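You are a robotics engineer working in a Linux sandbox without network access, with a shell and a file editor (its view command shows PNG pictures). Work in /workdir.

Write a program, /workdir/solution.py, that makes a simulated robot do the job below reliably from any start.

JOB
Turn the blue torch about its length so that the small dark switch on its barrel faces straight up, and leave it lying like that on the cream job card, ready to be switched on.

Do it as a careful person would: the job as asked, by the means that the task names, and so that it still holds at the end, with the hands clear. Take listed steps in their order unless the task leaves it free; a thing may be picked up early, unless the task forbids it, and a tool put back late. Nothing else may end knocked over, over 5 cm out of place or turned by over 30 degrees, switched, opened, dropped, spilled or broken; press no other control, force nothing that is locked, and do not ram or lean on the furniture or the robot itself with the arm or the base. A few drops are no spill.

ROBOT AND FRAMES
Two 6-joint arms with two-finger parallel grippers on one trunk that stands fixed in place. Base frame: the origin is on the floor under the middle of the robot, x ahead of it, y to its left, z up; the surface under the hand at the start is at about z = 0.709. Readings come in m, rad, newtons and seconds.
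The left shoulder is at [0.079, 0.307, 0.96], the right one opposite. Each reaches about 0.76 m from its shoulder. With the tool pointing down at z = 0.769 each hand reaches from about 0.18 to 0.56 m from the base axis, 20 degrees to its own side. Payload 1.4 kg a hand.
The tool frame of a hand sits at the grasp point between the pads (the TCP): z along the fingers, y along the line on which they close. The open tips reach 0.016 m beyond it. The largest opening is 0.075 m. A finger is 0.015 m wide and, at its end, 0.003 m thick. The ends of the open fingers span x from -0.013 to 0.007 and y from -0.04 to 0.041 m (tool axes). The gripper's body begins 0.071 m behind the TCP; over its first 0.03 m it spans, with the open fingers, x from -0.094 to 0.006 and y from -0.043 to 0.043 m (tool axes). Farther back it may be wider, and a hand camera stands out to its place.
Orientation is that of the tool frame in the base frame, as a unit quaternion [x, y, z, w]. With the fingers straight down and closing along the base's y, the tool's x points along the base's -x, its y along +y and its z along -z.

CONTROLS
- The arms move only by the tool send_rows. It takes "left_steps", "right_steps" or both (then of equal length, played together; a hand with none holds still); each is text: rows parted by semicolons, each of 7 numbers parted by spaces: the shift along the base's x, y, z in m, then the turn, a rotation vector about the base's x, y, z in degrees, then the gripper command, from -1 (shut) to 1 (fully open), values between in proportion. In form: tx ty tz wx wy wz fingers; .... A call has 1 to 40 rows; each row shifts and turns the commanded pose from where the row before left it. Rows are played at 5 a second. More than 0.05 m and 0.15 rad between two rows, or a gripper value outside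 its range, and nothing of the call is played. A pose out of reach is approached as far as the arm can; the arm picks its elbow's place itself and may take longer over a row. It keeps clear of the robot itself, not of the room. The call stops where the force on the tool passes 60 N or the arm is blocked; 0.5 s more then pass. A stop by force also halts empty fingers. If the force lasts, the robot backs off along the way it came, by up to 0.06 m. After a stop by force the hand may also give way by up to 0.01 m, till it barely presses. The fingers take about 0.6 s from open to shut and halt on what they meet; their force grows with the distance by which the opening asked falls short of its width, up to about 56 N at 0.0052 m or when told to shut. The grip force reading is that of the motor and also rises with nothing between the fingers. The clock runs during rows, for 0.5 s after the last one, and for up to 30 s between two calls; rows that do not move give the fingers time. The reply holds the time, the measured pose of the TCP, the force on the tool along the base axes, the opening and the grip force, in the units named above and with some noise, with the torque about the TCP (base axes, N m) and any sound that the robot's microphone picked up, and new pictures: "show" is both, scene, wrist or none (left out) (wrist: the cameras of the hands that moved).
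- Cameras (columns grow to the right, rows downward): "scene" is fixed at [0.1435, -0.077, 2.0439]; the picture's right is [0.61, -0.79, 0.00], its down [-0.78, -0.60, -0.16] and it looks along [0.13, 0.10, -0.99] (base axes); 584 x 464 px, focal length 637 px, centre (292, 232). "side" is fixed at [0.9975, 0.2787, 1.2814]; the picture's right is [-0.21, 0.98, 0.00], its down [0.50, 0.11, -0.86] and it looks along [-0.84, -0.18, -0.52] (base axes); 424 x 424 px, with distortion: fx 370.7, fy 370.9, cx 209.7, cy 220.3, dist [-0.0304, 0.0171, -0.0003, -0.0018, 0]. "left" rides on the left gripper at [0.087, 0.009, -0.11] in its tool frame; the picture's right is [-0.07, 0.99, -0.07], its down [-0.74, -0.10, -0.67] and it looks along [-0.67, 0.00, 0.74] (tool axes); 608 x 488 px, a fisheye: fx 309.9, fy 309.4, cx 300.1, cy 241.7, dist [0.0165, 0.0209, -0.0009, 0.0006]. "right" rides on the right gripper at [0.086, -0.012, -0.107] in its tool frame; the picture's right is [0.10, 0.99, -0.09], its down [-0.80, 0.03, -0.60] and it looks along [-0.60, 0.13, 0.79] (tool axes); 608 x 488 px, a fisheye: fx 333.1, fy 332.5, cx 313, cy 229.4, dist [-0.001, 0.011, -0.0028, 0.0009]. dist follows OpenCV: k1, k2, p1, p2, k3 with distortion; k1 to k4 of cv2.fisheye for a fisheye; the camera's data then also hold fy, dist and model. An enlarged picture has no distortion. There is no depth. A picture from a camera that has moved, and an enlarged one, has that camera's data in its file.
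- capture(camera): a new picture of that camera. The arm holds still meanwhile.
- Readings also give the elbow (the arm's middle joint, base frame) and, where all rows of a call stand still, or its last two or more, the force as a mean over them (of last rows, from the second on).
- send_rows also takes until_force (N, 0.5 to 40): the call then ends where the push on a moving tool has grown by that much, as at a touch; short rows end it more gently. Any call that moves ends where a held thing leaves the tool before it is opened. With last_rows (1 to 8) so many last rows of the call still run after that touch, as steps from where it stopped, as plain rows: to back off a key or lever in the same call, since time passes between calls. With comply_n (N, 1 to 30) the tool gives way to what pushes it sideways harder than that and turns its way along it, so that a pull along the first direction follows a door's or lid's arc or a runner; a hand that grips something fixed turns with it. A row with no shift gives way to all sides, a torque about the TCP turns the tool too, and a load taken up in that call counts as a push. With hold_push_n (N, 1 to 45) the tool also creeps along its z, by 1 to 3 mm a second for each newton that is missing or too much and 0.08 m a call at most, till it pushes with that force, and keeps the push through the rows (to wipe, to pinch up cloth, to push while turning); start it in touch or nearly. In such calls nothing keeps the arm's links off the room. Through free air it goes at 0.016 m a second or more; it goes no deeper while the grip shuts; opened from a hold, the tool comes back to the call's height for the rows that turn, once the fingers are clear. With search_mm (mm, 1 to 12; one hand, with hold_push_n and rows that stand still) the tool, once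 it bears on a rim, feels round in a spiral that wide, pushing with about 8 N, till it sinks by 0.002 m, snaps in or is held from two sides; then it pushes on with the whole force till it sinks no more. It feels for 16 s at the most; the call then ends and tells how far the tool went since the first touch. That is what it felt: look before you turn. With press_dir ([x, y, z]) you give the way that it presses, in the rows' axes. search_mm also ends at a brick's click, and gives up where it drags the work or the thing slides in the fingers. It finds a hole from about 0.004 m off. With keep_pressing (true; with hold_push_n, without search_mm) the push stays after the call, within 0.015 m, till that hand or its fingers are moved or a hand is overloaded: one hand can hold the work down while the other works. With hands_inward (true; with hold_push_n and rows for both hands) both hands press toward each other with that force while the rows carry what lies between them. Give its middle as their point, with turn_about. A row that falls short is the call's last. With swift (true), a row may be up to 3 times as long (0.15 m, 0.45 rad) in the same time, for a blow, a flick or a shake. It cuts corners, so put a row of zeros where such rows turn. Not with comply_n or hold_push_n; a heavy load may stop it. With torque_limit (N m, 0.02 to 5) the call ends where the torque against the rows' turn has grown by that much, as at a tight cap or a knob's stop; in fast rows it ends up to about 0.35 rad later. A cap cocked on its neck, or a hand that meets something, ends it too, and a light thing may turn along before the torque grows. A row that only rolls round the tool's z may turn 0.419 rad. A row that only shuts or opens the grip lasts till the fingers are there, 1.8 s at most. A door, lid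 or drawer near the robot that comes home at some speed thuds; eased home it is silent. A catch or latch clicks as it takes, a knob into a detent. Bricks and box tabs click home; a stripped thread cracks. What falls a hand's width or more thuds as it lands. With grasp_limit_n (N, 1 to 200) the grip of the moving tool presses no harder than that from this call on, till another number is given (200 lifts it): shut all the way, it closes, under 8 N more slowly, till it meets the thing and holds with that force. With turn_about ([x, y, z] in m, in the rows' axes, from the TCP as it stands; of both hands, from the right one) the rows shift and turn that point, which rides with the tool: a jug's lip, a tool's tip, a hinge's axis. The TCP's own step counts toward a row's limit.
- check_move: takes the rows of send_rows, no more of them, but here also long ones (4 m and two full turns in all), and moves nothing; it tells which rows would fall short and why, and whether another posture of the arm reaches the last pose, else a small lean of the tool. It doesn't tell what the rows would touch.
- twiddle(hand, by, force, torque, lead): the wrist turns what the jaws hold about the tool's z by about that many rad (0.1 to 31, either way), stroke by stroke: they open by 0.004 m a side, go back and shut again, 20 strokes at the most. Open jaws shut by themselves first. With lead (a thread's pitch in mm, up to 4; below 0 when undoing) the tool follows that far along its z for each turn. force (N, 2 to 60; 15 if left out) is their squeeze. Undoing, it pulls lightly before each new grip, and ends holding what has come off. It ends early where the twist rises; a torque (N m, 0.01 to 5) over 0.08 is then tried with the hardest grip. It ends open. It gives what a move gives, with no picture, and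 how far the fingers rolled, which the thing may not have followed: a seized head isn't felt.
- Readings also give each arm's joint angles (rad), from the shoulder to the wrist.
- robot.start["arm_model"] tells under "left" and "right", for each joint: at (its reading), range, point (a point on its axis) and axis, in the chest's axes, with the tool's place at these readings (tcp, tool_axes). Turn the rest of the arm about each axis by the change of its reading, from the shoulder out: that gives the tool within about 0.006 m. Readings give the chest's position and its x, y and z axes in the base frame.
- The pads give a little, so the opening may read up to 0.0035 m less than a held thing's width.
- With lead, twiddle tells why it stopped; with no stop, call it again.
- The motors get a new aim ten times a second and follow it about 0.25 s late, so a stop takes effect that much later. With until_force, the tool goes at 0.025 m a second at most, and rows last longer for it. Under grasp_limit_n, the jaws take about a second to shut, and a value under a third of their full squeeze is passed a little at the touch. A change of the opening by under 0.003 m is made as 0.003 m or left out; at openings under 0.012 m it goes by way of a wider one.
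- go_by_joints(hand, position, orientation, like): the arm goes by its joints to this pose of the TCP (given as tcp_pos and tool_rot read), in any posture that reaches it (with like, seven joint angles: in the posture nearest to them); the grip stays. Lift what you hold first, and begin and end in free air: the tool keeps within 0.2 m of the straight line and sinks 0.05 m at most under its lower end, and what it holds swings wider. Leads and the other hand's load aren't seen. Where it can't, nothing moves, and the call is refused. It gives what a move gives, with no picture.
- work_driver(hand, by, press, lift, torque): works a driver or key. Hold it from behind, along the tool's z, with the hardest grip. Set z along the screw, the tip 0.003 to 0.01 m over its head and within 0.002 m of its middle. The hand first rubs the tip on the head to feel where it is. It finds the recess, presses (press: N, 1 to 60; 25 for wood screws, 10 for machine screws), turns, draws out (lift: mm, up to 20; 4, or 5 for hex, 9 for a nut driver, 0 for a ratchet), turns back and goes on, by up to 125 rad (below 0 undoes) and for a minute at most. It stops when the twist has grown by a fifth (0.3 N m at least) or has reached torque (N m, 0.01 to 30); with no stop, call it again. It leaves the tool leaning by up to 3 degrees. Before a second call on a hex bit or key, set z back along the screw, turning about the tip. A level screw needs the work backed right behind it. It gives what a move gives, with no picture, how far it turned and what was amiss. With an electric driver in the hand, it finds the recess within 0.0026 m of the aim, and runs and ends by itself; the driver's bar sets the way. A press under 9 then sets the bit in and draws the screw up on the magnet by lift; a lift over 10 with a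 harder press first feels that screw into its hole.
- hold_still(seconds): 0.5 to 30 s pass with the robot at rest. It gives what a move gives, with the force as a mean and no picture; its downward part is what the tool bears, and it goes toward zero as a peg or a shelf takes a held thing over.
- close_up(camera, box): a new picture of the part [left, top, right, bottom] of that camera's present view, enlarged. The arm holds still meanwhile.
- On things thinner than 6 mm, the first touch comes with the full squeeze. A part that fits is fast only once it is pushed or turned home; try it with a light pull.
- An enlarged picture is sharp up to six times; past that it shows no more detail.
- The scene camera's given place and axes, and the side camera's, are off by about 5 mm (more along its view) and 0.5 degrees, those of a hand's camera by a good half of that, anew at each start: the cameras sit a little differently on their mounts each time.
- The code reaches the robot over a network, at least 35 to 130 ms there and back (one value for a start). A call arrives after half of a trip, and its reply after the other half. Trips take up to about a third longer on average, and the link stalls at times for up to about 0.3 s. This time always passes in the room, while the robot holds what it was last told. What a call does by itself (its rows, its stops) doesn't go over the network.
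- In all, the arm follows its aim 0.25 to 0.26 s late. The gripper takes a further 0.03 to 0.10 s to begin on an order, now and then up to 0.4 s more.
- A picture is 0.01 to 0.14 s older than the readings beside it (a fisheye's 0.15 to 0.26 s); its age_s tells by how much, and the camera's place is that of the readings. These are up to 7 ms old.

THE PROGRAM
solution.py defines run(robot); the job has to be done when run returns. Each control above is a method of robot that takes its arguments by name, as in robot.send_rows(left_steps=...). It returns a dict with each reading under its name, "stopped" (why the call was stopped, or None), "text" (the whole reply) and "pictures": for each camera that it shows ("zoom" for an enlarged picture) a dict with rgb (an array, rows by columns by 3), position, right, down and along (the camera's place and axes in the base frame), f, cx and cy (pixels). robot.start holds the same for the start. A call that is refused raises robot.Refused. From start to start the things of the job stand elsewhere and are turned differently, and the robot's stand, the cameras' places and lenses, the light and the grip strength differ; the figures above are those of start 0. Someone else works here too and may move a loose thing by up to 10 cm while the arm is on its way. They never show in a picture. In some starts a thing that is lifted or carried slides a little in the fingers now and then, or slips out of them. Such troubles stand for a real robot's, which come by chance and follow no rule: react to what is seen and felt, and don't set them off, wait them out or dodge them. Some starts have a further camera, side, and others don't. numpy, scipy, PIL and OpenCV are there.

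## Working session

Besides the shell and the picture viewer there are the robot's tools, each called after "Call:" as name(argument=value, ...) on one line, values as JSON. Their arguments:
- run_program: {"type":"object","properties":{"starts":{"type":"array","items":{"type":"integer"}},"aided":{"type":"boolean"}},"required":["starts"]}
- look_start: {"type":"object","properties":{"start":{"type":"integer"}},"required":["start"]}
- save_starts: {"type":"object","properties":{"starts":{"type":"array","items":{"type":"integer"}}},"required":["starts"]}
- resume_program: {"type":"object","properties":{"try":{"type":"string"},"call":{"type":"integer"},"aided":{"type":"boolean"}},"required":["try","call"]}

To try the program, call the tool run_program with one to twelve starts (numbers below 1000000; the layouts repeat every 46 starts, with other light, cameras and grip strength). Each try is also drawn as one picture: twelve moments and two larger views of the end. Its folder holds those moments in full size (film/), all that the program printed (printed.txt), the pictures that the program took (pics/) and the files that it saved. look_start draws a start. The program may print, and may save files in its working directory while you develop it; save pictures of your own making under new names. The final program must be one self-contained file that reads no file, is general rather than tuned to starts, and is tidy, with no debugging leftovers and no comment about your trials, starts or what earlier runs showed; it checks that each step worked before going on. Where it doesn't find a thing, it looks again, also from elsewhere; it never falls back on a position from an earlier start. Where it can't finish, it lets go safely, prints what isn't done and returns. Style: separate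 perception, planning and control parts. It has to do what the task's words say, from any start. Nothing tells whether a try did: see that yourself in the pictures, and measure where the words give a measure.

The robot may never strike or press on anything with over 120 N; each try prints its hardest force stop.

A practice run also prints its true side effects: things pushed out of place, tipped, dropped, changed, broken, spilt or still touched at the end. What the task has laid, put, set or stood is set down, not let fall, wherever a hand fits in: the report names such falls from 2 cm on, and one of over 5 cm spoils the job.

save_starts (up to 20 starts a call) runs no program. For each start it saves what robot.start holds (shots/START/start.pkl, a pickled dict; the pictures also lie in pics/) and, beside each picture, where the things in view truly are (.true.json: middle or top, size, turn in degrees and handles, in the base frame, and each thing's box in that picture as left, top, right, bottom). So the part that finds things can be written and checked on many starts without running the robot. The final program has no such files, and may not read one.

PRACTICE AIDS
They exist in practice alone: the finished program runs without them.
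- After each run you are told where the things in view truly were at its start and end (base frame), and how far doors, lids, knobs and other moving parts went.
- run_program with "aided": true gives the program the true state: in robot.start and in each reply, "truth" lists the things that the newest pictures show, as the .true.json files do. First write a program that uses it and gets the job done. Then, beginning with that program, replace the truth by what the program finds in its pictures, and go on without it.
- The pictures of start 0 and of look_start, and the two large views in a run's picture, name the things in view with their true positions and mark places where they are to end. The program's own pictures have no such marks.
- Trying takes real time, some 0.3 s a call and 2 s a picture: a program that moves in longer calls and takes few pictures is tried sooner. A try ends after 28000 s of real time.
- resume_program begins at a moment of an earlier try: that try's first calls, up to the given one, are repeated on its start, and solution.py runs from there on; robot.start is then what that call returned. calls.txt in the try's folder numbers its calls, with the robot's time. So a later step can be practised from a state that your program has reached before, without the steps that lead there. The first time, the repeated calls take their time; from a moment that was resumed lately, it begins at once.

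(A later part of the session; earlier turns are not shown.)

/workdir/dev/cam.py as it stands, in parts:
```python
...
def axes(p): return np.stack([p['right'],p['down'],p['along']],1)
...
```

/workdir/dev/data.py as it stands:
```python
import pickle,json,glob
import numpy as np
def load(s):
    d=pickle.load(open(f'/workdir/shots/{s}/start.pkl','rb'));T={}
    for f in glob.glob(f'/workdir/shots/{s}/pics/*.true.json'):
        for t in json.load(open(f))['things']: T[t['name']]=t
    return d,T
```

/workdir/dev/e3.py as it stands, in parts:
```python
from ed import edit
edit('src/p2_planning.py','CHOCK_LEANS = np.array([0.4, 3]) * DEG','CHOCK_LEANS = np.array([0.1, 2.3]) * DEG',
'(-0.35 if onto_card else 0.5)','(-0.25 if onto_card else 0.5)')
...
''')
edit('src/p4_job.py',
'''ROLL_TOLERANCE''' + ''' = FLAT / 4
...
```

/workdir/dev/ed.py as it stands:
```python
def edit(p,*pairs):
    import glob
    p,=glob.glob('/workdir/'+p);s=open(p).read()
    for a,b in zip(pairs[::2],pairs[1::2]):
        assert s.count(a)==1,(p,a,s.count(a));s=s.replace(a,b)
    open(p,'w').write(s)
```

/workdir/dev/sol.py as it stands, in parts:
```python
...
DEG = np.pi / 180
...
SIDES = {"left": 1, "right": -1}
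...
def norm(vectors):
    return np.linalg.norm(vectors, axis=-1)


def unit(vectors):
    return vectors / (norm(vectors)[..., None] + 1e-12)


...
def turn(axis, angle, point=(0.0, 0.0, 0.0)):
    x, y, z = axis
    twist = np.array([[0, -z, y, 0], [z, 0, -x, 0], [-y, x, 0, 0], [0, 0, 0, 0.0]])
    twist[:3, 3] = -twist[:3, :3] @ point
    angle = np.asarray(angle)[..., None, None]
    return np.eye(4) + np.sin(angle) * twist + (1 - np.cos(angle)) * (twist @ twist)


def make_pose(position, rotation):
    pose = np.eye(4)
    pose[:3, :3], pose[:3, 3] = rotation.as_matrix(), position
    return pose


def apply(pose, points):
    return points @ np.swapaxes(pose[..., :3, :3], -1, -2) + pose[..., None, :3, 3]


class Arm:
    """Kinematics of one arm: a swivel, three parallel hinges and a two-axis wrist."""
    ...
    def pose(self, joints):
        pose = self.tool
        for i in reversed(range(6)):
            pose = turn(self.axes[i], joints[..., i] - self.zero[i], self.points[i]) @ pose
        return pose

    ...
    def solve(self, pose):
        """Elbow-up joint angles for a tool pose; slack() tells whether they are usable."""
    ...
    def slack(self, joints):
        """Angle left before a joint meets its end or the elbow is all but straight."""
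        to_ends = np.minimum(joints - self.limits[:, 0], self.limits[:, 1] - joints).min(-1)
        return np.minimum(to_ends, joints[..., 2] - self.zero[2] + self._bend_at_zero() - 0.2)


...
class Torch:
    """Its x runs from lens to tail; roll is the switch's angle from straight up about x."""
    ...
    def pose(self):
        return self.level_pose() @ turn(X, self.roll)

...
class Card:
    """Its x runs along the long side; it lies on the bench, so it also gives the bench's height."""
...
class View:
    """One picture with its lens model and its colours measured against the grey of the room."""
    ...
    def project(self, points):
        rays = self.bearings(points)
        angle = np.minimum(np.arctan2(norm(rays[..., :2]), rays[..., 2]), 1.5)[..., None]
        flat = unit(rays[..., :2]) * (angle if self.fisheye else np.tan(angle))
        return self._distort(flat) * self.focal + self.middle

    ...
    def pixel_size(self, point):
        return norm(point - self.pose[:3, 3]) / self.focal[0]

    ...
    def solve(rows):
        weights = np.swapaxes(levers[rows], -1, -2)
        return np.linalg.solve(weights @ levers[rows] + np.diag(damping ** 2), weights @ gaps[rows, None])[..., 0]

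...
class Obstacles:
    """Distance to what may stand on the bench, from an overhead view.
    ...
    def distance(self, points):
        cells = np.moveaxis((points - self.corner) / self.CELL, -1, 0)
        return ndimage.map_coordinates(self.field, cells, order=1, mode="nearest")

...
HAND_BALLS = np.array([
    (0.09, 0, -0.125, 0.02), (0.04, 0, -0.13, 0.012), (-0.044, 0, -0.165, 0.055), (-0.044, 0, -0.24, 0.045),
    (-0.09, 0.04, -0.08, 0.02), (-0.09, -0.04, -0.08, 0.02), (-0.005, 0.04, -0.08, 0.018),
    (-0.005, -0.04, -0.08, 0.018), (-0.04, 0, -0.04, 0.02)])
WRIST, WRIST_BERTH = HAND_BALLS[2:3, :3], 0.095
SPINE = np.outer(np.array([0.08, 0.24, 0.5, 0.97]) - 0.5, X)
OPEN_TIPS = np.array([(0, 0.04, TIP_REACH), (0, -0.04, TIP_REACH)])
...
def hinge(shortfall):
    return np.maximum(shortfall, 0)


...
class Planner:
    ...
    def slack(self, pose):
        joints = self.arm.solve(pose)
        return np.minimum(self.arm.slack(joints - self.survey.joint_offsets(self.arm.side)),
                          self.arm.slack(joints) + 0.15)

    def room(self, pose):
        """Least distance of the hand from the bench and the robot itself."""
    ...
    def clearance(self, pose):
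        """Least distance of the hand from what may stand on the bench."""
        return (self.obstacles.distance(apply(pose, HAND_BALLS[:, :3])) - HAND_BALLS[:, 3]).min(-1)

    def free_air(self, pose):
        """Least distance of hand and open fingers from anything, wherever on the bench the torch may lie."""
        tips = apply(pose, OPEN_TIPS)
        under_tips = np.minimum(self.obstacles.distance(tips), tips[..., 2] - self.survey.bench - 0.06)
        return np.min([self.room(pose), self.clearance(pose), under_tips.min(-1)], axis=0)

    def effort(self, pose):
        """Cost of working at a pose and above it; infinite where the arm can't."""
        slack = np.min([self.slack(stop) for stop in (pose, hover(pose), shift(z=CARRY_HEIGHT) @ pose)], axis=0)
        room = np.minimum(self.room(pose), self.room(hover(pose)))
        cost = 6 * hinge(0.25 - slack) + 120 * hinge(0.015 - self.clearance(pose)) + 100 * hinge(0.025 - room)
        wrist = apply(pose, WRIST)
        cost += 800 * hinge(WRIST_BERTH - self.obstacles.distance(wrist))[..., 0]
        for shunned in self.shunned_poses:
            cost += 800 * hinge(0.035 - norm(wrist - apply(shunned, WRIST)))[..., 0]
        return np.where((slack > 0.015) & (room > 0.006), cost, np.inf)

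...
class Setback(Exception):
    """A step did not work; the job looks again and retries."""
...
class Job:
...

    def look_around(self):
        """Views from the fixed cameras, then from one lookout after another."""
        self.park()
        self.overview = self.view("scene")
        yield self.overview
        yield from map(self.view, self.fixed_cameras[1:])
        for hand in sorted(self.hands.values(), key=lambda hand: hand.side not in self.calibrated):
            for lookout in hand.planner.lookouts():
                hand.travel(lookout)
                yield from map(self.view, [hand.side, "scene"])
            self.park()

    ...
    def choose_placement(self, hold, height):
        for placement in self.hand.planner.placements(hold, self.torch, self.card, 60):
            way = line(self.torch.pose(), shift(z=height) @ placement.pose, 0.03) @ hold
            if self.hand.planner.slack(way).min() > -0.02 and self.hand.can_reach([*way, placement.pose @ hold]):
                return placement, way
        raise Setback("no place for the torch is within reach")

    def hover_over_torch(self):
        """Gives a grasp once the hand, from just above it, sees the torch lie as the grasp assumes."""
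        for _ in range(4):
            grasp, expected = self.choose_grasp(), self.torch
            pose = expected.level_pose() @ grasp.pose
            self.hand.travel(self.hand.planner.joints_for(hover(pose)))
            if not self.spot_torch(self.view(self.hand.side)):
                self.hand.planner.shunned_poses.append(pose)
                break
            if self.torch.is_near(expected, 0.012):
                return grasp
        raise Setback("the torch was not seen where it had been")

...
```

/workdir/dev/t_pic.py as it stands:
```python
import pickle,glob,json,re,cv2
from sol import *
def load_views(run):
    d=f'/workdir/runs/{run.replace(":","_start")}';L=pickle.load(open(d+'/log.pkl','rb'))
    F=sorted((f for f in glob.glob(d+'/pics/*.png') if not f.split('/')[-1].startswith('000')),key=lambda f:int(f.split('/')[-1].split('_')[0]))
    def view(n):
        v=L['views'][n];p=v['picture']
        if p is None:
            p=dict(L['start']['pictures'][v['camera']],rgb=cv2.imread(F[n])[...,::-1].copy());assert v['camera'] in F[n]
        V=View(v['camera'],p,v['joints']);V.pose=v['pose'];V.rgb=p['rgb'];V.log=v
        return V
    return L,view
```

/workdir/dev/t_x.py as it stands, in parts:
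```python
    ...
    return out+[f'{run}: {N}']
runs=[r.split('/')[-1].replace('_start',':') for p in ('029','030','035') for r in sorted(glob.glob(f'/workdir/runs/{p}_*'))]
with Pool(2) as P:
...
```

```bash
cd /workdir; sed -n 86,156p runs/038_start38/calls.txt | awk '{printf "%s:%s@%.1f ", $1,substr($4,1,3),$2}'; echo; cd dev; cat > t_w.py <<'E'
from t_pic import *
L,view=load_views('039:38')
S=L['start'];arm=Arm(S,'left');P=S['pictures']['left']
tool=make_pose(S['left_tcp_pos'],Rotation.from_quat(S['left_tool_rot']))
mount=np.linalg.solve(tool,View('left',P).read_pose)
V=view(0);v=L['views'][14];card=Card(**v['card']);torch=Torch(**L['views'][9]['torch'])
O=Obstacles(V,card,torch);off=L['values']['left'];print('bench',card.centre,np.round(off/DEG,1))
im=cv2.resize(V.rgb[...,::-1],None,fx=1.5,fy=1.5);W=view(1);im2=cv2.resize(W.rgb[...,::-1],(696,696));k2=696/W.rgb.shape[0]
np.set_printoptions(precision=3,suppress=True)
for n in (57,73,83,108,112,120,146,181,196,207,227,242,266,286,292):
    J=json.load(open(f'/workdir/runs/038_start38/pics/{n:03d}_left.json'))
    T=View('left',dict(J,rgb=P['rgb'])).read_pose@np.linalg.inv(mount);q=arm.solve(T);T=arm.pose(q+off)
    w=apply(T,WRIST)[0];print(n,T[:3,3],'z',T[:3,2],'wrist',w,'dist %.3f'%O.distance(w[None])[0],'clear %.3f'%(O.distance(apply(T,HAND_BALLS[:,:3]))-HAND_BALLS[:,3]).min(),np.round(q/DEG))
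    if n in(120,146,196):
        for U,I,k in((V,im,1.5),(W,im2,k2)):
            for b,r in zip(apply(T,HAND_BALLS[:,:3]),HAND_BALLS[:,3]): cv2.circle(I,tuple((U.project(b)*k).astype(int)),int(k*r/U.pixel_size(b)),{120:(0,0,255),146:(0,255,255),196:(0,255,0)}[n],1)
cv2.imwrite('d.png',np.hstack([im,cv2.resize(im2,(im.shape[0],)*2)]))
E
python t_w.py
```

```text
86:sen@148.7 87:cap@148.8 88:che@152.0 89:sen@155.2 90:cap@155.3 91:sen@157.4 92:sen@159.4 93:sen@160.7 94:sen@161.9 95:sen@163.1 96:sen@164.4 97:cap@164.5 98:sen@166.0 99:sen@167.2 100:sen@168.4 101:sen@169.6 102:sen@170.9 103:sen@172.1 104:sen@173.3 105:sen@174.6 106:sen@175.8 107:sen@177.0 108:sen@178.2 109:sen@179.5 110:sen@180.7 111:sen@181.9 112:sen@183.1 113:sen@184.4 114:sen@185.6 115:sen@186.8 116:sen@188.8 117:sen@190.1 118:sen@191.3 119:sen@192.7 120:cap@192.8 121:che@193.4 122:sen@195.0 123:sen@196.6 124:sen@198.3 125:sen@199.9 126:sen@201.7 127:sen@203.5 128:sen@205.4 129:sen@207.2 130:sen@208.4 131:sen@209.7 132:sen@210.9 133:sen@212.1 134:sen@213.3 135:sen@214.6 136:sen@215.8 137:sen@217.0 138:sen@218.2 139:sen@219.5 140:sen@220.7 141:sen@222.3 142:sen@224.8 143:sen@226.0 144:sen@231.2 145:cap@231.3 146:che@235.1 147:sen@240.6 148:cap@240.7 149:sen@242.7 150:sen@244.5 151:cap@244.7 152:sen@246.1 153:sen@247.3 154:sen@248.6 155:sen@249.8 156:sen@251.0 
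bench [0.4355885  0.02474927 0.6751945 ] [-0.2  0.5  0.4 -0.9  0.4 -1.4]
57 [0.357 0.149 0.736] z [ 0.24   0.024 -0.97 ] wrist [0.359 0.148 0.907] dist 0.196 clear 0.056 [ 27.  33. 122.  13.  97.  32.]
73 [0.359 0.15  0.743] z [ 0.235  0.03  -0.971] wrist [0.363 0.148 0.913] dist 0.202 clear 0.062 [ 27.  32. 121.  15.  97.  31.]
83 [0.444 0.03  0.746] z [ 0.206  0.159 -0.966] wrist [0.446 0.027 0.917] dist 0.120 clear 0.020 [ 36.  56.  73.  46. 104.  70.]
108 [0.436 0.028 0.775] z [ 0.218  0.152 -0.964] wrist [0.435 0.027 0.945] dist 0.134 clear 0.032 [ 36.  51.  76.  48. 104.  70.]
112 [0.413 0.044 0.769] z [ 0.57   0.077 -0.818] wrist [0.346 0.058 0.926] dist 0.214 clear 0.095 [ 41.  34. 116.   5. 115.  76.]
120 [0.437 0.041 0.728] z [ 0.568  0.08  -0.819] wrist [0.369 0.056 0.884] dist 0.184 clear 0.071 [ 39.  44. 111.  -0. 114.  75.]
146 [0.449 0.029 0.725] z [ 0.588  0.076 -0.805] wrist [0.378 0.045 0.879] dist 0.180 clear 0.061 [ 39.  46. 107.  -0. 115.  76.]
181 [0.41  0.036 0.731] z [ 0.616  0.036 -0.787] wrist [0.337 0.054 0.884] dist 0.184 clear 0.068 [ 42.  41. 118.  -8. 115.  70.]
196 [0.42  0.028 0.726] z [ 0.626  0.026 -0.78 ] wrist [0.345 0.048 0.878] dist 0.180 clear 0.068 [ 42.  43. 116.  -9. 115.  70.]
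207 [0.432 0.006 0.721] z [ 0.406  0.449 -0.796] wrist [ 0.4   -0.058  0.876] dist 0.130 clear 0.044 [ 47.  69.  58.  57. 127.  70.]
227 [0.42  0.021 0.729] z [ 0.519 -0.048 -0.853] wrist [0.367 0.052 0.889] dist 0.188 clear 0.077 [ 39.  43. 111.  -1. 106.  67.]
242 [0.428 0.013 0.727] z [ 0.521 -0.05  -0.852] wrist [0.374 0.045 0.887] dist 0.185 clear 0.071 [ 39.  45. 108.   0. 107.  68.]
266 [0.406 0.023 0.726] z [ 0.32   0.424 -0.847] wrist [ 0.392 -0.039  0.885] dist 0.145 clear 0.065 [ 46.  64.  67.  55. 121.  65.]
286 [0.405 0.031 0.725] z [ 0.325  0.42  -0.847] wrist [ 0.39  -0.03   0.884] dist 0.151 clear 0.073 [ 45.  62.  71.  52. 121.  65.]
292 [0.408 0.033 0.722] z [ 0.424  0.202 -0.883] wrist [0.375 0.013 0.889] dist 0.186 clear 0.081 [ 43.  50.  95.  24. 115.  62.]
```

View /workdir/dev/d.png

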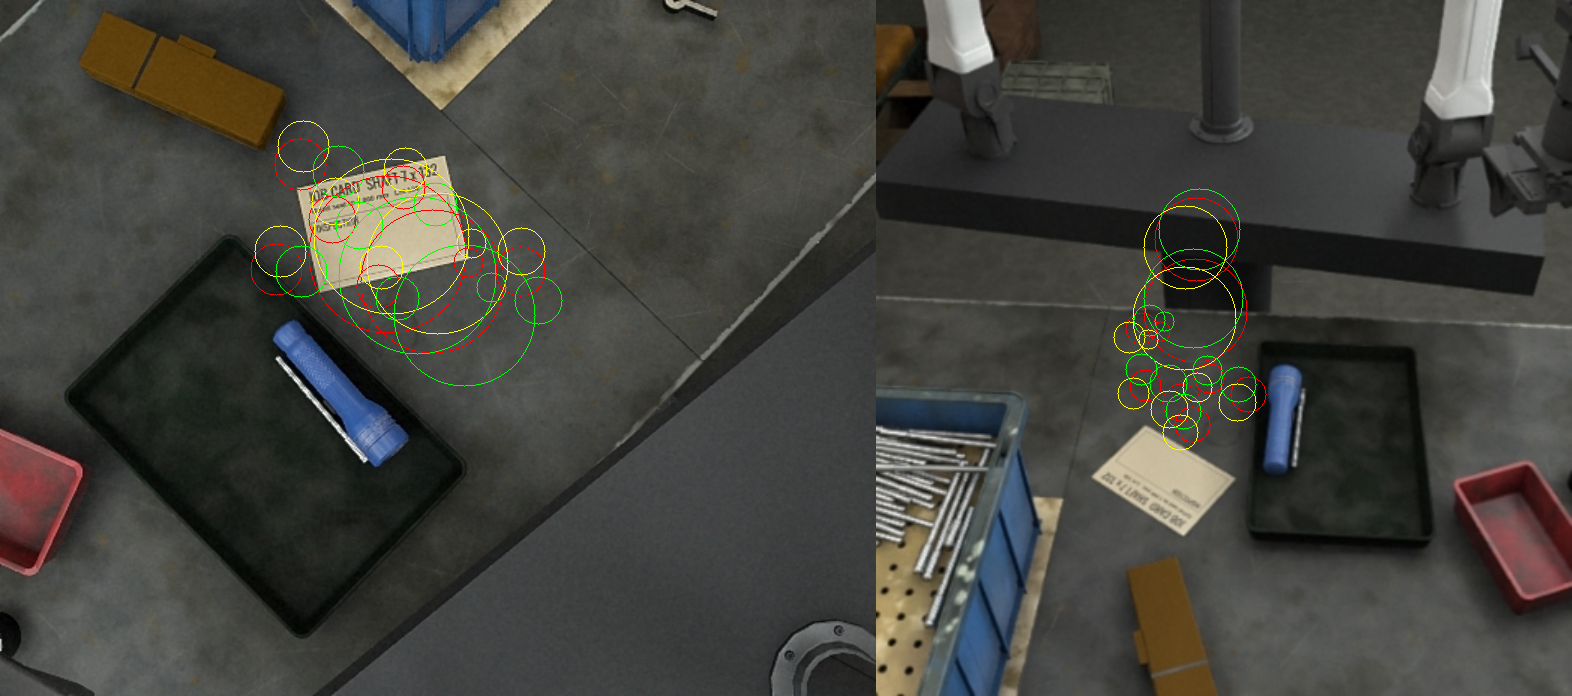

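```bash
cd /workdir; cat > solution.py <<'E'
def run(robot):
    print("\n".join(l for l in robot.start["text"].split("\n") if not l.startswith(("right_", "chest"))))
    for camera in ("side", "scene"):
        robot.capture(camera=camera)
E
```

```text
(no output)
```

Call:
resume_program(try="038_start38", call=129)

```text
start 38: the program ran to its end; ended at 207 s after 2 calls; force stops 0; side effects: torch is still touched; blue crate is still touched; picture: runs/040_start38/film.png
truly, at the start (base frame, m): torch middle [0.34, 0.15, 0.702], turned -173.0 degrees; job card middle [0.435, 0.024, 0.683], turned -116.0 degrees; dark green tray middle [0.349, 0.218, 0.697], turned -173.0 degrees; shaft blank middle [0.539, -0.178, 0.841], turned -174.0 degrees; shaft blank middle [0.549, -0.164, 0.847], turned -176.0 degrees; shaft blank middle [0.337, 0.169, 0.69], turned -86.0 degrees; shaft blank middle [0.557, -0.196, 0.841], turned -3.0 degrees; shaft blank middle [0.569, -0.2, 0.855], turned 5.0 degrees; shaft blank middle [0.574, -0.188, 0.852], turned 7.0 degrees; shaft blank middle [0.589, -0.156, 0.854], turned -171.0 degrees; shaft blank middle [0.587, -0.197, 0.847], turned 3.0 degrees; shaft blank middle [0.6, -0.114, 0.841], turned 93.0 degrees; shaft blank middle [0.577, -0.226, 0.848], turned -2.0 degrees; shaft blank middle [0.598, -0.187, 0.845], turned -3.0 degrees; shaft blank middle [0.589, -0.212, 0.841], turned -7.0 degrees; shaft blank middle [0.605, -0.206, 0.847], turned 2.0 degrees
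truly, at the end (base frame, m): torch middle [0.432, 0.027, 0.726], turned -151.0 degrees; job card middle [0.438, 0.023, 0.683], turned -117.0 degrees; shaft blank middle [0.337, 0.169, 0.69], turned -86.0 degrees; yellow gauge case lid middle [0.644, 0.084, 0.709], turned to -0.0 degrees (shut 0.0, open 110.0); yellow gauge case middle [0.643, 0.085, 0.694], turned -153.0 degrees; dark green tray middle [0.349, 0.218, 0.697], turned -173.0 degrees; shaft blank middle [0.6, -0.114, 0.841], turned 93.0 degrees; shaft blank middle [0.549, -0.164, 0.847], turned -176.0 degrees; shaft blank middle [0.539, -0.178, 0.841], turned -174.0 degrees; shaft blank middle [0.635, -0.121, 0.841], turned 95.0 degrees; shaft blank middle [0.589, -0.156, 0.854], turned -171.0 degrees; shaft blank middle [0.633, -0.127, 0.847], turned 94.0 degrees; shaft blank middle [0.557, -0.196, 0.841], turned -3.0 degrees; shaft blank middle [0.574, -0.189, 0.852], turned 7.0 degrees; shaft blank middle [0.676, -0.1, 0.842], turned 95.0 degrees; shaft blank middle [0.598, -0.187, 0.845], turned -3.0 degrees
truly, parts that move: dog thumb screw turns from 0 (shut) to 810 (open) degrees: 0 at the start, 0 to 0 on the way, 0 at the end; yellow gauge case lid turns from 0 (shut) to 110 (open) degrees: -0 at the start, -0 to -0 on the way, -0 at the end
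clock: 207.2
left_tcp_pos: [0.4499, 0.0262, 0.7339]
left_tool_rot: [-0.172, 0.938, 0.194, 0.23]
left_ft_force: [-10.8, 13.3, 2.3]
left_wrist_torque: [0.08, 0.13, 0.02]
left_grip_width: 0.0247
left_finger_force: 38.5
left_joint angles: [0.745, 1.192, 0.0, 0.99, 0.998, 2.182, 1.121]
left_elbow: [0.255, 0.1202, 1.0569]
left joints allow a turn about the tool's z of: [3.316, -0.873]
the left forearm leant on something, up to 9 N
```

```bash
cd /workdir; cp dev/solution_038.py solution.py; ls -dt runs/* | head -1; ls $(ls -dt runs/* | head -1)/pics | tail -5
```

```text
runs/040_start38
158_side.json
158_side.png
159_scene.json
159_scene.png
```

```bash
cd /workdir/dev; cat > t_w2.py <<'E'
from t_pic import *
np.set_printoptions(precision=3,suppress=True)
L,view=load_views('039:38')
S=L['start'];arm=Arm(S,'left')
V=view(0);v=L['views'][14];card=Card(**v['card']);torch=Torch(**L['views'][9]['torch'])
O=Obstacles(V,card,torch);off=L['values']['left']
q=arm.solve(make_pose([0.4499, 0.0262, 0.7339],Rotation.from_quat([-0.172, 0.938, 0.194, 0.23])))+off;T=arm.pose(q)
print('q',q/DEG,'zero',arm.zero/DEG);print(arm.points,arm.axes,arm.wrist,arm.tool,sep='\n')
B=apply(T,HAND_BALLS[:,:3]);print(np.column_stack([B,O.distance(B)]))
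def link(q,k):
    M=np.eye(4)
    for i in reversed(range(k)): M=turn(arm.axes[i],q[i]-arm.zero[i],arm.points[i])@M
    return M
J=np.array([apply(link(q,i),arm.points[i][None])[0] for i in range(6)]+[apply(link(q,4),arm.wrist[None])[0]]);print(np.column_stack([J,O.distance(J)]))
ax=link(q,4)[:3,:3]@arm.axes[4];print('axis4',ax)
E=J[-1]+np.outer([.03,.06,.09],ax)*np.sign(ax@(J[-1]-J[3]));print(np.column_stack([E,O.distance(E)]))
ims=[]
for U,f in((V,'159_scene'),(view(1),'158_side')):
    I=cv2.imread(f'/workdir/runs/040_start38/pics/{f}.png');k=760/I.shape[0];I=cv2.resize(I,None,fx=k,fy=k);I=(255*(I/255)**.7).astype(np.uint8)
    for b,r in zip(B,HAND_BALLS[:,3]): cv2.circle(I,tuple((U.project(b)*k).astype(int)),int(k*r/U.pixel_size(b)),(0,255,255),1)
    for b in [*J,*E]: cv2.circle(I,tuple((U.project(b)*k).astype(int)),3,(0,0,255),-1)
    top=(O.field==0).sum(2)
    for i,j in np.argwhere(top>12)[::3]:
        p=O.corner+np.array([i,j,top[i,j]-1])*O.CELL
        if norm(p-B[2])<.2: cv2.circle(I,tuple((U.project(p)*k).astype(int)),1,(0,255,0),-1)
    ims.append(I)
cv2.imwrite('d.png',np.hstack(ims))
E
python t_w2.py
```

```text
q [ 42.52   68.883  56.964  56.337 125.374  62.811] zero [ 12.24   8.47 103.38  68.    90.39  12.31]
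[[0.06  0.3   0.919]
 [0.08  0.296 0.96 ]
 [0.118 0.288 1.221]
 [0.362 0.235 1.186]
 [0.4   0.226 1.112]
 [0.362 0.235 1.076]]
[[ 0.     0.    -1.   ]
 [ 0.212  0.977  0.   ]
 [ 0.212  0.977  0.   ]
 [ 0.212  0.977  0.   ]
 [ 0.977 -0.212  0.003]
 [-0.004 -0.006  1.   ]]
[0.362 0.235 1.112]
[[-1.    -0.001  0.004  0.319]
 [-0.001  1.     0.006  0.236]
 [-0.004  0.006 -1.     0.945]
 [ 0.     0.     0.     1.   ]]
[[ 0.329 -0.046  0.786  0.111]
 [ 0.369 -0.037  0.815  0.14 ]
 [ 0.427 -0.035  0.885  0.116]
 [ 0.399 -0.069  0.946  0.131]
 [ 0.481  0.047  0.851  0.078]
 [ 0.513 -0.022  0.827  0.071]
 [ 0.41   0.029  0.809  0.133]
 [ 0.441 -0.04   0.785  0.101]
 [ 0.47   0.02   0.782  0.091]]
[[ 0.06   0.3    0.919  0.213]
 [ 0.075  0.287  0.96   0.253]
 [ 0.256  0.12   1.055  0.279]
 [ 0.429 -0.038  0.96   0.121]
 [ 0.456 -0.063  0.885  0.077]
 [ 0.44  -0.02   0.858  0.116]
 [ 0.427 -0.036  0.886  0.116]]
axis4 [ 0.737 -0.675 -0.038]
[[ 0.404 -0.016  0.888  0.146]
 [ 0.382  0.005  0.889  0.175]
 [ 0.36   0.025  0.89   0.2  ]]
```

View /workdir/dev/d.png

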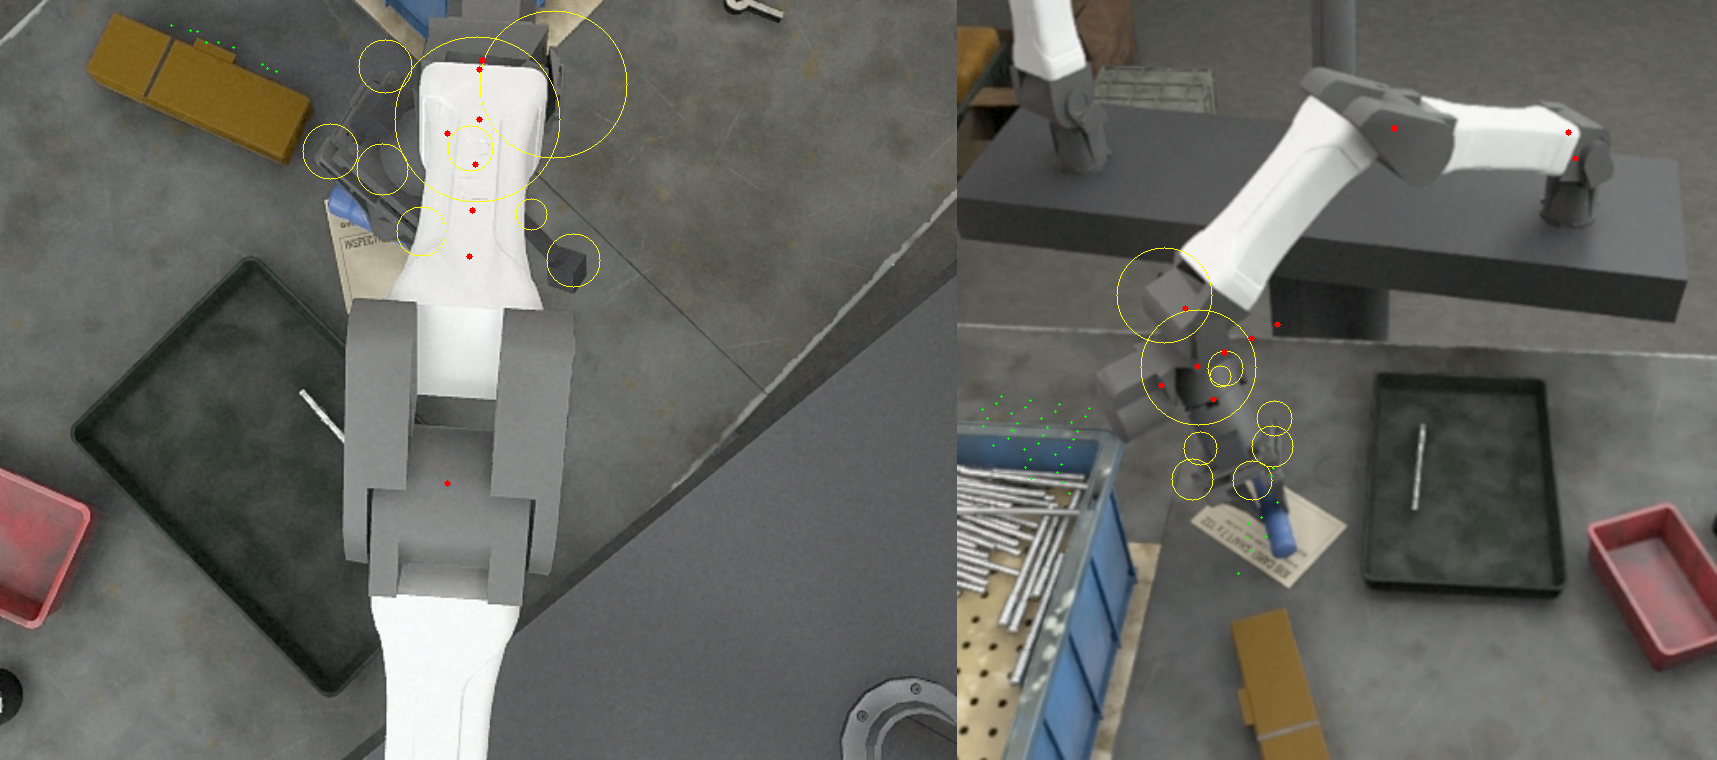

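```bash
cd /workdir/dev; cat t_plan.py; cat > t_w3.py <<'E'
from t_pic import *
from multiprocessing import Pool
np.set_printoptions(precision=3,suppress=True)
def one(run):
    L,view=load_views(run);S=L['start'];arms={s:Arm(S,s) for s in SIDES}
    n=next(i for i,v in enumerate(L['views']) if v['by']=='hover_over_torch');v=L['views'][n]
    k=max(i for i,u in enumerate(L['views'][:n]) if u['camera']=='scene' and u['by']=='look_around' and (i==0 or L['views'][i-1]['by']!='look_around'))
    O=Obstacles(view(k),Card(**v['card']),Torch(**v['torch']));res={}
    for m in L['moves']:
        T=m['pose'];w=apply(T,WRIST)[0];o=unit(np.cross(T[:3,2],np.cross(Z,w-arms[m['side']].points[0])))
        d=O.distance(np.array([w+.07*o,w]));kind='travel' if 'travel' in m['by'] else 'work'
        res.setdefault(kind,[]).append(d)
    txt=open(f'/workdir/runs/{run.replace(":","_start")}/printed.txt').read()
    W=np.array(res['work']);return W[:,0].min(),f"{run} work {W.min(0)} last {W[-3]} travel {np.min(res['travel'],0)} {'LEANT' if 'leant' in txt else ''}"
runs=[r.split('/')[-1].replace('_start',':') for p in ('028','029','030','031','035','036','037','039') for r in sorted(glob.glob(f'/workdir/runs/{p}_*'))]+['025:11']
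def safe(r):
    try: return one(r)
    except Exception as e: return 9,f'{r} {e!r}'
with Pool(2) as P: R=sorted(P.map(safe,runs))
for d,s in R[:26]: print(s)
print(len(R),[s for d,s in R if d==9])
E
python t_w3.py
```

```text
import sys,time
from sol import *
from data import load
from multiprocessing import Pool
def one(s):
    d,T=load(s);t=T['torch'];c=T['job card']
    arms={h:Arm(d,h) for h in SIDES};sv=Survey(arms);sv.values['bench'][0]=c['centre'][2];L=t['size'][0]/1.012
    card=Card(np.array(c['centre']),c['yaw']*DEG,np.array(c['size'][:2]))
    to=Torch(np.array(t['centre'])-[0,0,.002],(t['yaw']+180)*DEG,3*DEG,L,(18-t['tilt'])*DEG)
    t0=time.time();ob=Obstacles(View('scene',d['pictures']['scene']),card,to);line_=f'{s:2d}'
    H=(ob.field==0).sum(2)-1;im=cv2.applyColorMap(np.uint8(np.sqrt(H/27)*255),cv2.COLORMAP_VIRIDIS);im=cv2.resize(im,None,fx=2,fy=2,interpolation=0)
    px=lambda P:np.int32((P-ob.corner)[:,1::-1]/ob.CELL*2)
    cv2.polylines(im,[px(card.landmarks())],True,(255,255,255));cv2.polylines(im,[px(to.landmarks())],True,(255,255,255),2)
    hist=History();PP={h:Planner(arms[h],sv,hist) for h in SIDES};cal={min(PP,key=lambda h:PP[h].reach(card.pose()))};nch=0
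    for P in PP.values():P.obstacles=ob
    for k in range(6):
        B=[]
        for h,P in PP.items():
            gs=P.grasps(to,card)
            if gs:B.append((gs[0].cost+4*(h not in cal),h,P,gs[0]))
        if not B: line_+=' NONE';break
        _,h,P,G_=min(B);cal.add(h);g=G_.pose;hold=turn(X,-to.roll)@g;pl=G_.onward;e=Torch.at(pl.pose,L);G=to.level_pose()@g;H_=pl.pose@hold
        line_+=f" |{h[0]} {G_.cost:4.1f} p{np.arcsin(g[0,2])/DEG:.0f}{'f' if g[0,0]>0 else ''} l{G_.lean/DEG:.0f} sw{wrap(e.yaw-to.yaw)/DEG:.0f} o{norm((e.centre-card.centre)[:2])*1e3:.0f} sl{P.slack(H_):.2f} r{e.roll/DEG:.0f}"
        hist.rests_in_a_row=1
        cv2.polylines(im,[px(e.landmarks())],True,(0,0,255) if not pl.edge else (0,255,0),1)
        to=e
        if pl.edge:
            line_+=f" E{pl.edge}";nch+=1;hist.chocks[h,pl.edge]+=1
            to=replace(e,roll=np.sign(e.roll)*18*DEG,pitch=3*DEG)
            if nch==2:break
    im=im[::-1,::-1].copy();cv2.putText(im,str(s),(3,14),0,.5,(255,255,255))
    return line_+f' t{time.time()-t0:.0f}',im
if __name__=='__main__':
    with Pool(4) as p:R=p.map(one,range(36))
    for l,_ in R:print(l)
    O=[i for _,i in R]
    cv2.imwrite('c.png',np.vstack([np.hstack(O[i:i+6]) for i in range(0,36,6)]))
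028:25 work [0.007 0.077] last [0.009 0.079] travel [0.012 0.078] LEANT
029:27 work [0.018 0.081] last [0.095 0.14 ] travel [0.017 0.08 ] 
035:51 work [0.029 0.097] last [0.081 0.134] travel [0.051 0.104] 
025:11 work [0.036 0.09 ] last [0.137 0.175] travel [0.037 0.091] LEANT
037:57 work [0.037 0.088] last [0.097 0.141] travel [0.053 0.089] 
036:4 work [0.039 0.091] last [0.124 0.171] travel [0.039 0.091] 
031:72 work [0.04  0.067] last [0.141 0.194] travel [0.04  0.068] LEANT
031:34 work [0.055 0.123] last [0.147 0.192] travel [0.056 0.111] 
029:33 work [0.055 0.062] last [0.193 0.158] travel [0.056 0.062] 
029:34 work [0.056 0.122] last [0.143 0.184] travel [0.055 0.121] 
036:47 work [0.057 0.109] last [0.11  0.138] travel [0.101 0.137] 
028:33 work [0.059 0.069] last [0.173 0.156] travel [0.081 0.113] 
035:47 work [0.059 0.11 ] last [0.114 0.141] travel [0.103 0.139] 
037:63 work [0.062 0.13 ] last [0.07  0.137] travel [0.083 0.127] 
037:55 work [0.067 0.134] last [0.085 0.148] travel [0.076 0.115] 
031:33 work [0.07  0.074] last [0.166 0.141] travel [0.07  0.073] 
036:48 work [0.071 0.138] last [0.178 0.171] travel [0.081 0.125] 
039:38 work [0.071 0.119] last [0.107 0.158] travel [0.081 0.124] 
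030:81 work [0.073 0.092] last [0.087 0.105] travel [0.081 0.103] 
031:68 work [0.075 0.086] last [0.167 0.146] travel [0.08  0.091] 
030:68 work [0.076 0.087] last [0.099 0.103] travel [0.081 0.092] 
030:33 work [0.077 0.086] last [0.198 0.157] travel [0.08  0.114] 
029:24 work [0.087 0.125] last [0.128 0.157] travel [0.082 0.097] 
037:80 work [0.089 0.145] last [0.184 0.199] travel [0.079 0.116] 
035:62 work [0.09  0.104] last [0.136 0.162] travel [0.079 0.105] 
036:71 work [0.091 0.139] last [0.142 0.156] travel [0.09  0.144] 
56 ['030:72 StopIteration()']
```

```bash
cd /workdir/dev; ./build.sh; python t_plan.py > a.txt; python - <<'E'
from ed import edit
edit('src/p2_planning.py',
'''WRIST, WRIST_BERTH = HAND_BALLS[2:3, :3], 0.095
''','''WRIST, WRIST_RADIUS = HAND_BALLS[2:3, :3], HAND_BALLS[2, 3]
WRIST_MOTOR_OFFSET = 0.07
''',
'''    def free_air(self, pose):
''','''    def wrist_clearance(self, pose):
        """The same for the wrist and its motor, which sticks out on the side away from the shoulder."""
        wrist = apply(pose, WRIST)[..., 0, :]
        outward = unit(np.cross(pose[..., :3, 2], np.cross(Z, wrist - self.arm.points[0])))
        return self.obstacles.distance(np.array([wrist, wrist + WRIST_MOTOR_OFFSET * outward])).min(0) - WRIST_RADIUS

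    def passable(self, way):
        """Whether the arm can follow these poses without swinging its wrist into anything."""
        gaps = self.wrist_clearance(way)
        return self.slack(way).min() > -0.02 and gaps.min() > min(gaps[0], gaps[-1], 0.01) - 0.003

    def free_air(self, pose):
''',
'''np.min([self.room(pose), self.clearance(pose), under_tips.min(-1)], axis=0)''',
'''np.min([self.room(pose), self.clearance(pose), self.wrist_clearance(pose), under_tips.min(-1)], axis=0)''',
'''        wrist = apply(pose, WRIST)
        cost += 800 * hinge(WRIST_BERTH - self.obstacles.distance(wrist))[..., 0]
''','''        cost += 800 * hinge(0.02 - self.wrist_clearance(pose))
''',
'''norm(wrist - apply(shunned, WRIST))''','''norm(apply(pose - shunned, WRIST))''')
edit('src/p4_job.py','self.hand.planner.slack(way).min() > -0.02 and','self.hand.planner.passable(way) and')
E
./build.sh; python t_plan.py > b.txt; diff <(sed 's/ t[0-9]*$//; s/ o[0-9]* sl[0-9.]*//g' a.txt) <(sed 's/ t[0-9]*$//; s/ o[0-9]* sl[0-9.]*//g' b.txt) | grep '^[<>]' | sort -k2,2n -s | cut -c1-220; awk 'length>120{print FILENAME": "FNR": "length}' sol.py; grep -vc "E.*E" a.txt b.txt
```

```text
<  5 |l 26.5 p18 l0 sw-60 r18 |l  3.7 p18 l18 sw12 r-1 E1 |l  3.9 p18 l-18 sw0 r-1 E1
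>  5 |l 26.7 p30 l0 sw-60 r18 |l  4.0 p34 l18 sw12 r-1 E1 |l  4.2 p34 l-18 sw0 r-1 E1
<  8 |r 27.6 p18 l0 sw70 r18 |r  3.9 p18 l18 sw-14 r1 E1 |r  3.9 p18 l18 sw-94 r-1 E1
>  8 |r 27.7 p22 l0 sw70 r18 |r  4.0 p22 l18 sw-14 r1 E1 |r  3.9 p18 l18 sw-94 r-1 E1
< 11 |r 26.7 p18 l0 sw40 r18 |r  2.8 p18 l18 sw-9 r1 E1 |r  3.0 p18 l18 sw0 r1 E1
> 11 |r 26.9 p30 l0 sw40 r18 |r  3.0 p30 l18 sw-9 r1 E1 |r  3.1 p22 l18 sw0 r1 E1
< 12 |r 26.6 p18 l0 sw70 r18 |r  3.0 p18 l18 sw-11 r1 E-1 |r  3.3 p18 l18 sw0 r1 E-1
> 12 |r 26.7 p18 l0 sw-50 r18 |r  5.0 p-22f l18 sw-71 r1 E1 |r  4.9 p-22f l18 sw0 r1 E1
a.txt:0
b.txt:0
```

```bash
cd /workdir/runs; for d in 036_start4 036_start48 037_start49 037_start55 037_start67; do echo == $d; grep -B5 "! send_rows stopped" $d/printed.txt | grep -v "^--" | grep -E "creep|shut|settle|slide|place|!" | cut -c1-110; done; for p in 029 030 035 036 037; do for d in ${p}_*; do n=$(grep -c "Setback.*held thing" $d/printed.txt); printf "%s:%s/%s " ${d#*start} $n $(grep -c "  shut" $d/printed.txt); done; done
```

```text
== 036_start4
      settle [-2.5  0.7  0.4] F [-3.1, -3.4, 1.0] w 0.0348
      settle [ 0.2  0.  -1.3] F [-1.5, -1.1, 1.2] w 0.0348
      creep [0.9 0.2 0. ] F [-0.4, 0.6, 1.0] w 0.0348 [0.711, 0.76]
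      shut 0.179 L F [-3.2, -4.5, 1.3] w 0.0304
   ! send_rows stopped in row 5 (right hand): the held thing left the tool; the commanded pose is now the meas
      shut 0.172 L F [0.7, -1.4, 2.4] w 0.0292
      settle [ 2.5 -1.7  2.7] F [1.8, 0.1, -5.2] w 0.0292
  place edge 1 way 1 cost 2.4 [ 0.347 -0.16   0.727] yaw -52.7 pitch 2.3 roll 1.5 
   ! send_rows stopped in row 5 (right hand): the held thing left the tool; the commanded pose is now the meas
== 036_start48
      settle [1.8 0.1 1.1] F [-0.6, -1.0, 1.7] w 0.0439
      settle [ 0.1  0.4 -0.7] F [-0.4, -0.6, 0.3] w 0.0439
      creep [0.  0.2 0.5] F [-0.5, -1.5, 1.5] w 0.0439 [0.769, 0.818]
      shut 0.179 L F [-0.9, -1.3, 1.0] w 0.0315
   ! send_rows stopped in row 5 (right hand): the held thing left the tool; the commanded pose is now the meas
== 037_start49
      settle [1.4 1.7 1.3] F [0.6, 0.0, 1.2] w 0.0429
      settle [0.4 0.3 0.7] F [-1.3, -0.6, 2.7] w 0.0429
      creep [-0.2  0.3  0.7] F [-0.1, 0.1, 2.0] w 0.0429 [0.695, 0.74]
      shut 0.168 L F [0.9, -0.4, 1.8] w 0.0281
   ! send_rows stopped in row 4 (right hand): the held thing left the tool; the commanded pose is now the meas
== 037_start55
      settle [-0.5 -1.2 -0.5] F [-1.5, -1.5, 0.7] w 0.0400
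      settle [0.6 0.5 0.2] F [-0.4, 0.0, 0.0] w 0.0400
      creep [-3.  -0.4 -0.9] F [-2.2, -1.1, 2.2] w 0.0400 [0.705, 0.746]
      shut 0.170 L F [-3.2, -0.1, 0.6] w 0.0255
   ! send_rows stopped in row 4 (right hand): the held thing left the tool; the commanded pose is now the meas
== 037_start67
      settle [0.8 0.8 1.6] F [3.1, 4.0, -3.3] w 0.0305
  place edge None way 0 cost 26.2 [ 0.31  -0.071  0.798] yaw -3.9 pitch 3.0 roll 18.0 
   ! send_rows stopped in row 5 (right hand): the held thing left the tool; the commanded pose is now the meas
24:0/4 25:0/3 27:1/3 29:0/2 30:0/2 32:0/2 33:1/10 34:0/5 33:1/16 46:1/4 59:0/3 60:0/10 68:0/5 69:0/2 72:0/0 76:0/2 79:0/7 81:1/6 106:0/8 47:0/4 48:0/2 51:0/5 53:0/25 62:0/2 66:0/1 71:0/3 4:2/6 47:0/4 48:1/3 6:0/2 62:0/2 66:0/12 71:0/5 125:0/2 49:1/7 55:1/3 57:0/4 63:0/2 67:1/3 80:0/8 
```

```bash
cd /workdir; cat src/p[0-9]_*.py > solution.py; cmp solution.py dev/sol.py && md5sum solution.py
```

```text
b007512a510c5d8eeaa25ae81eb4bb80  solution.py
```

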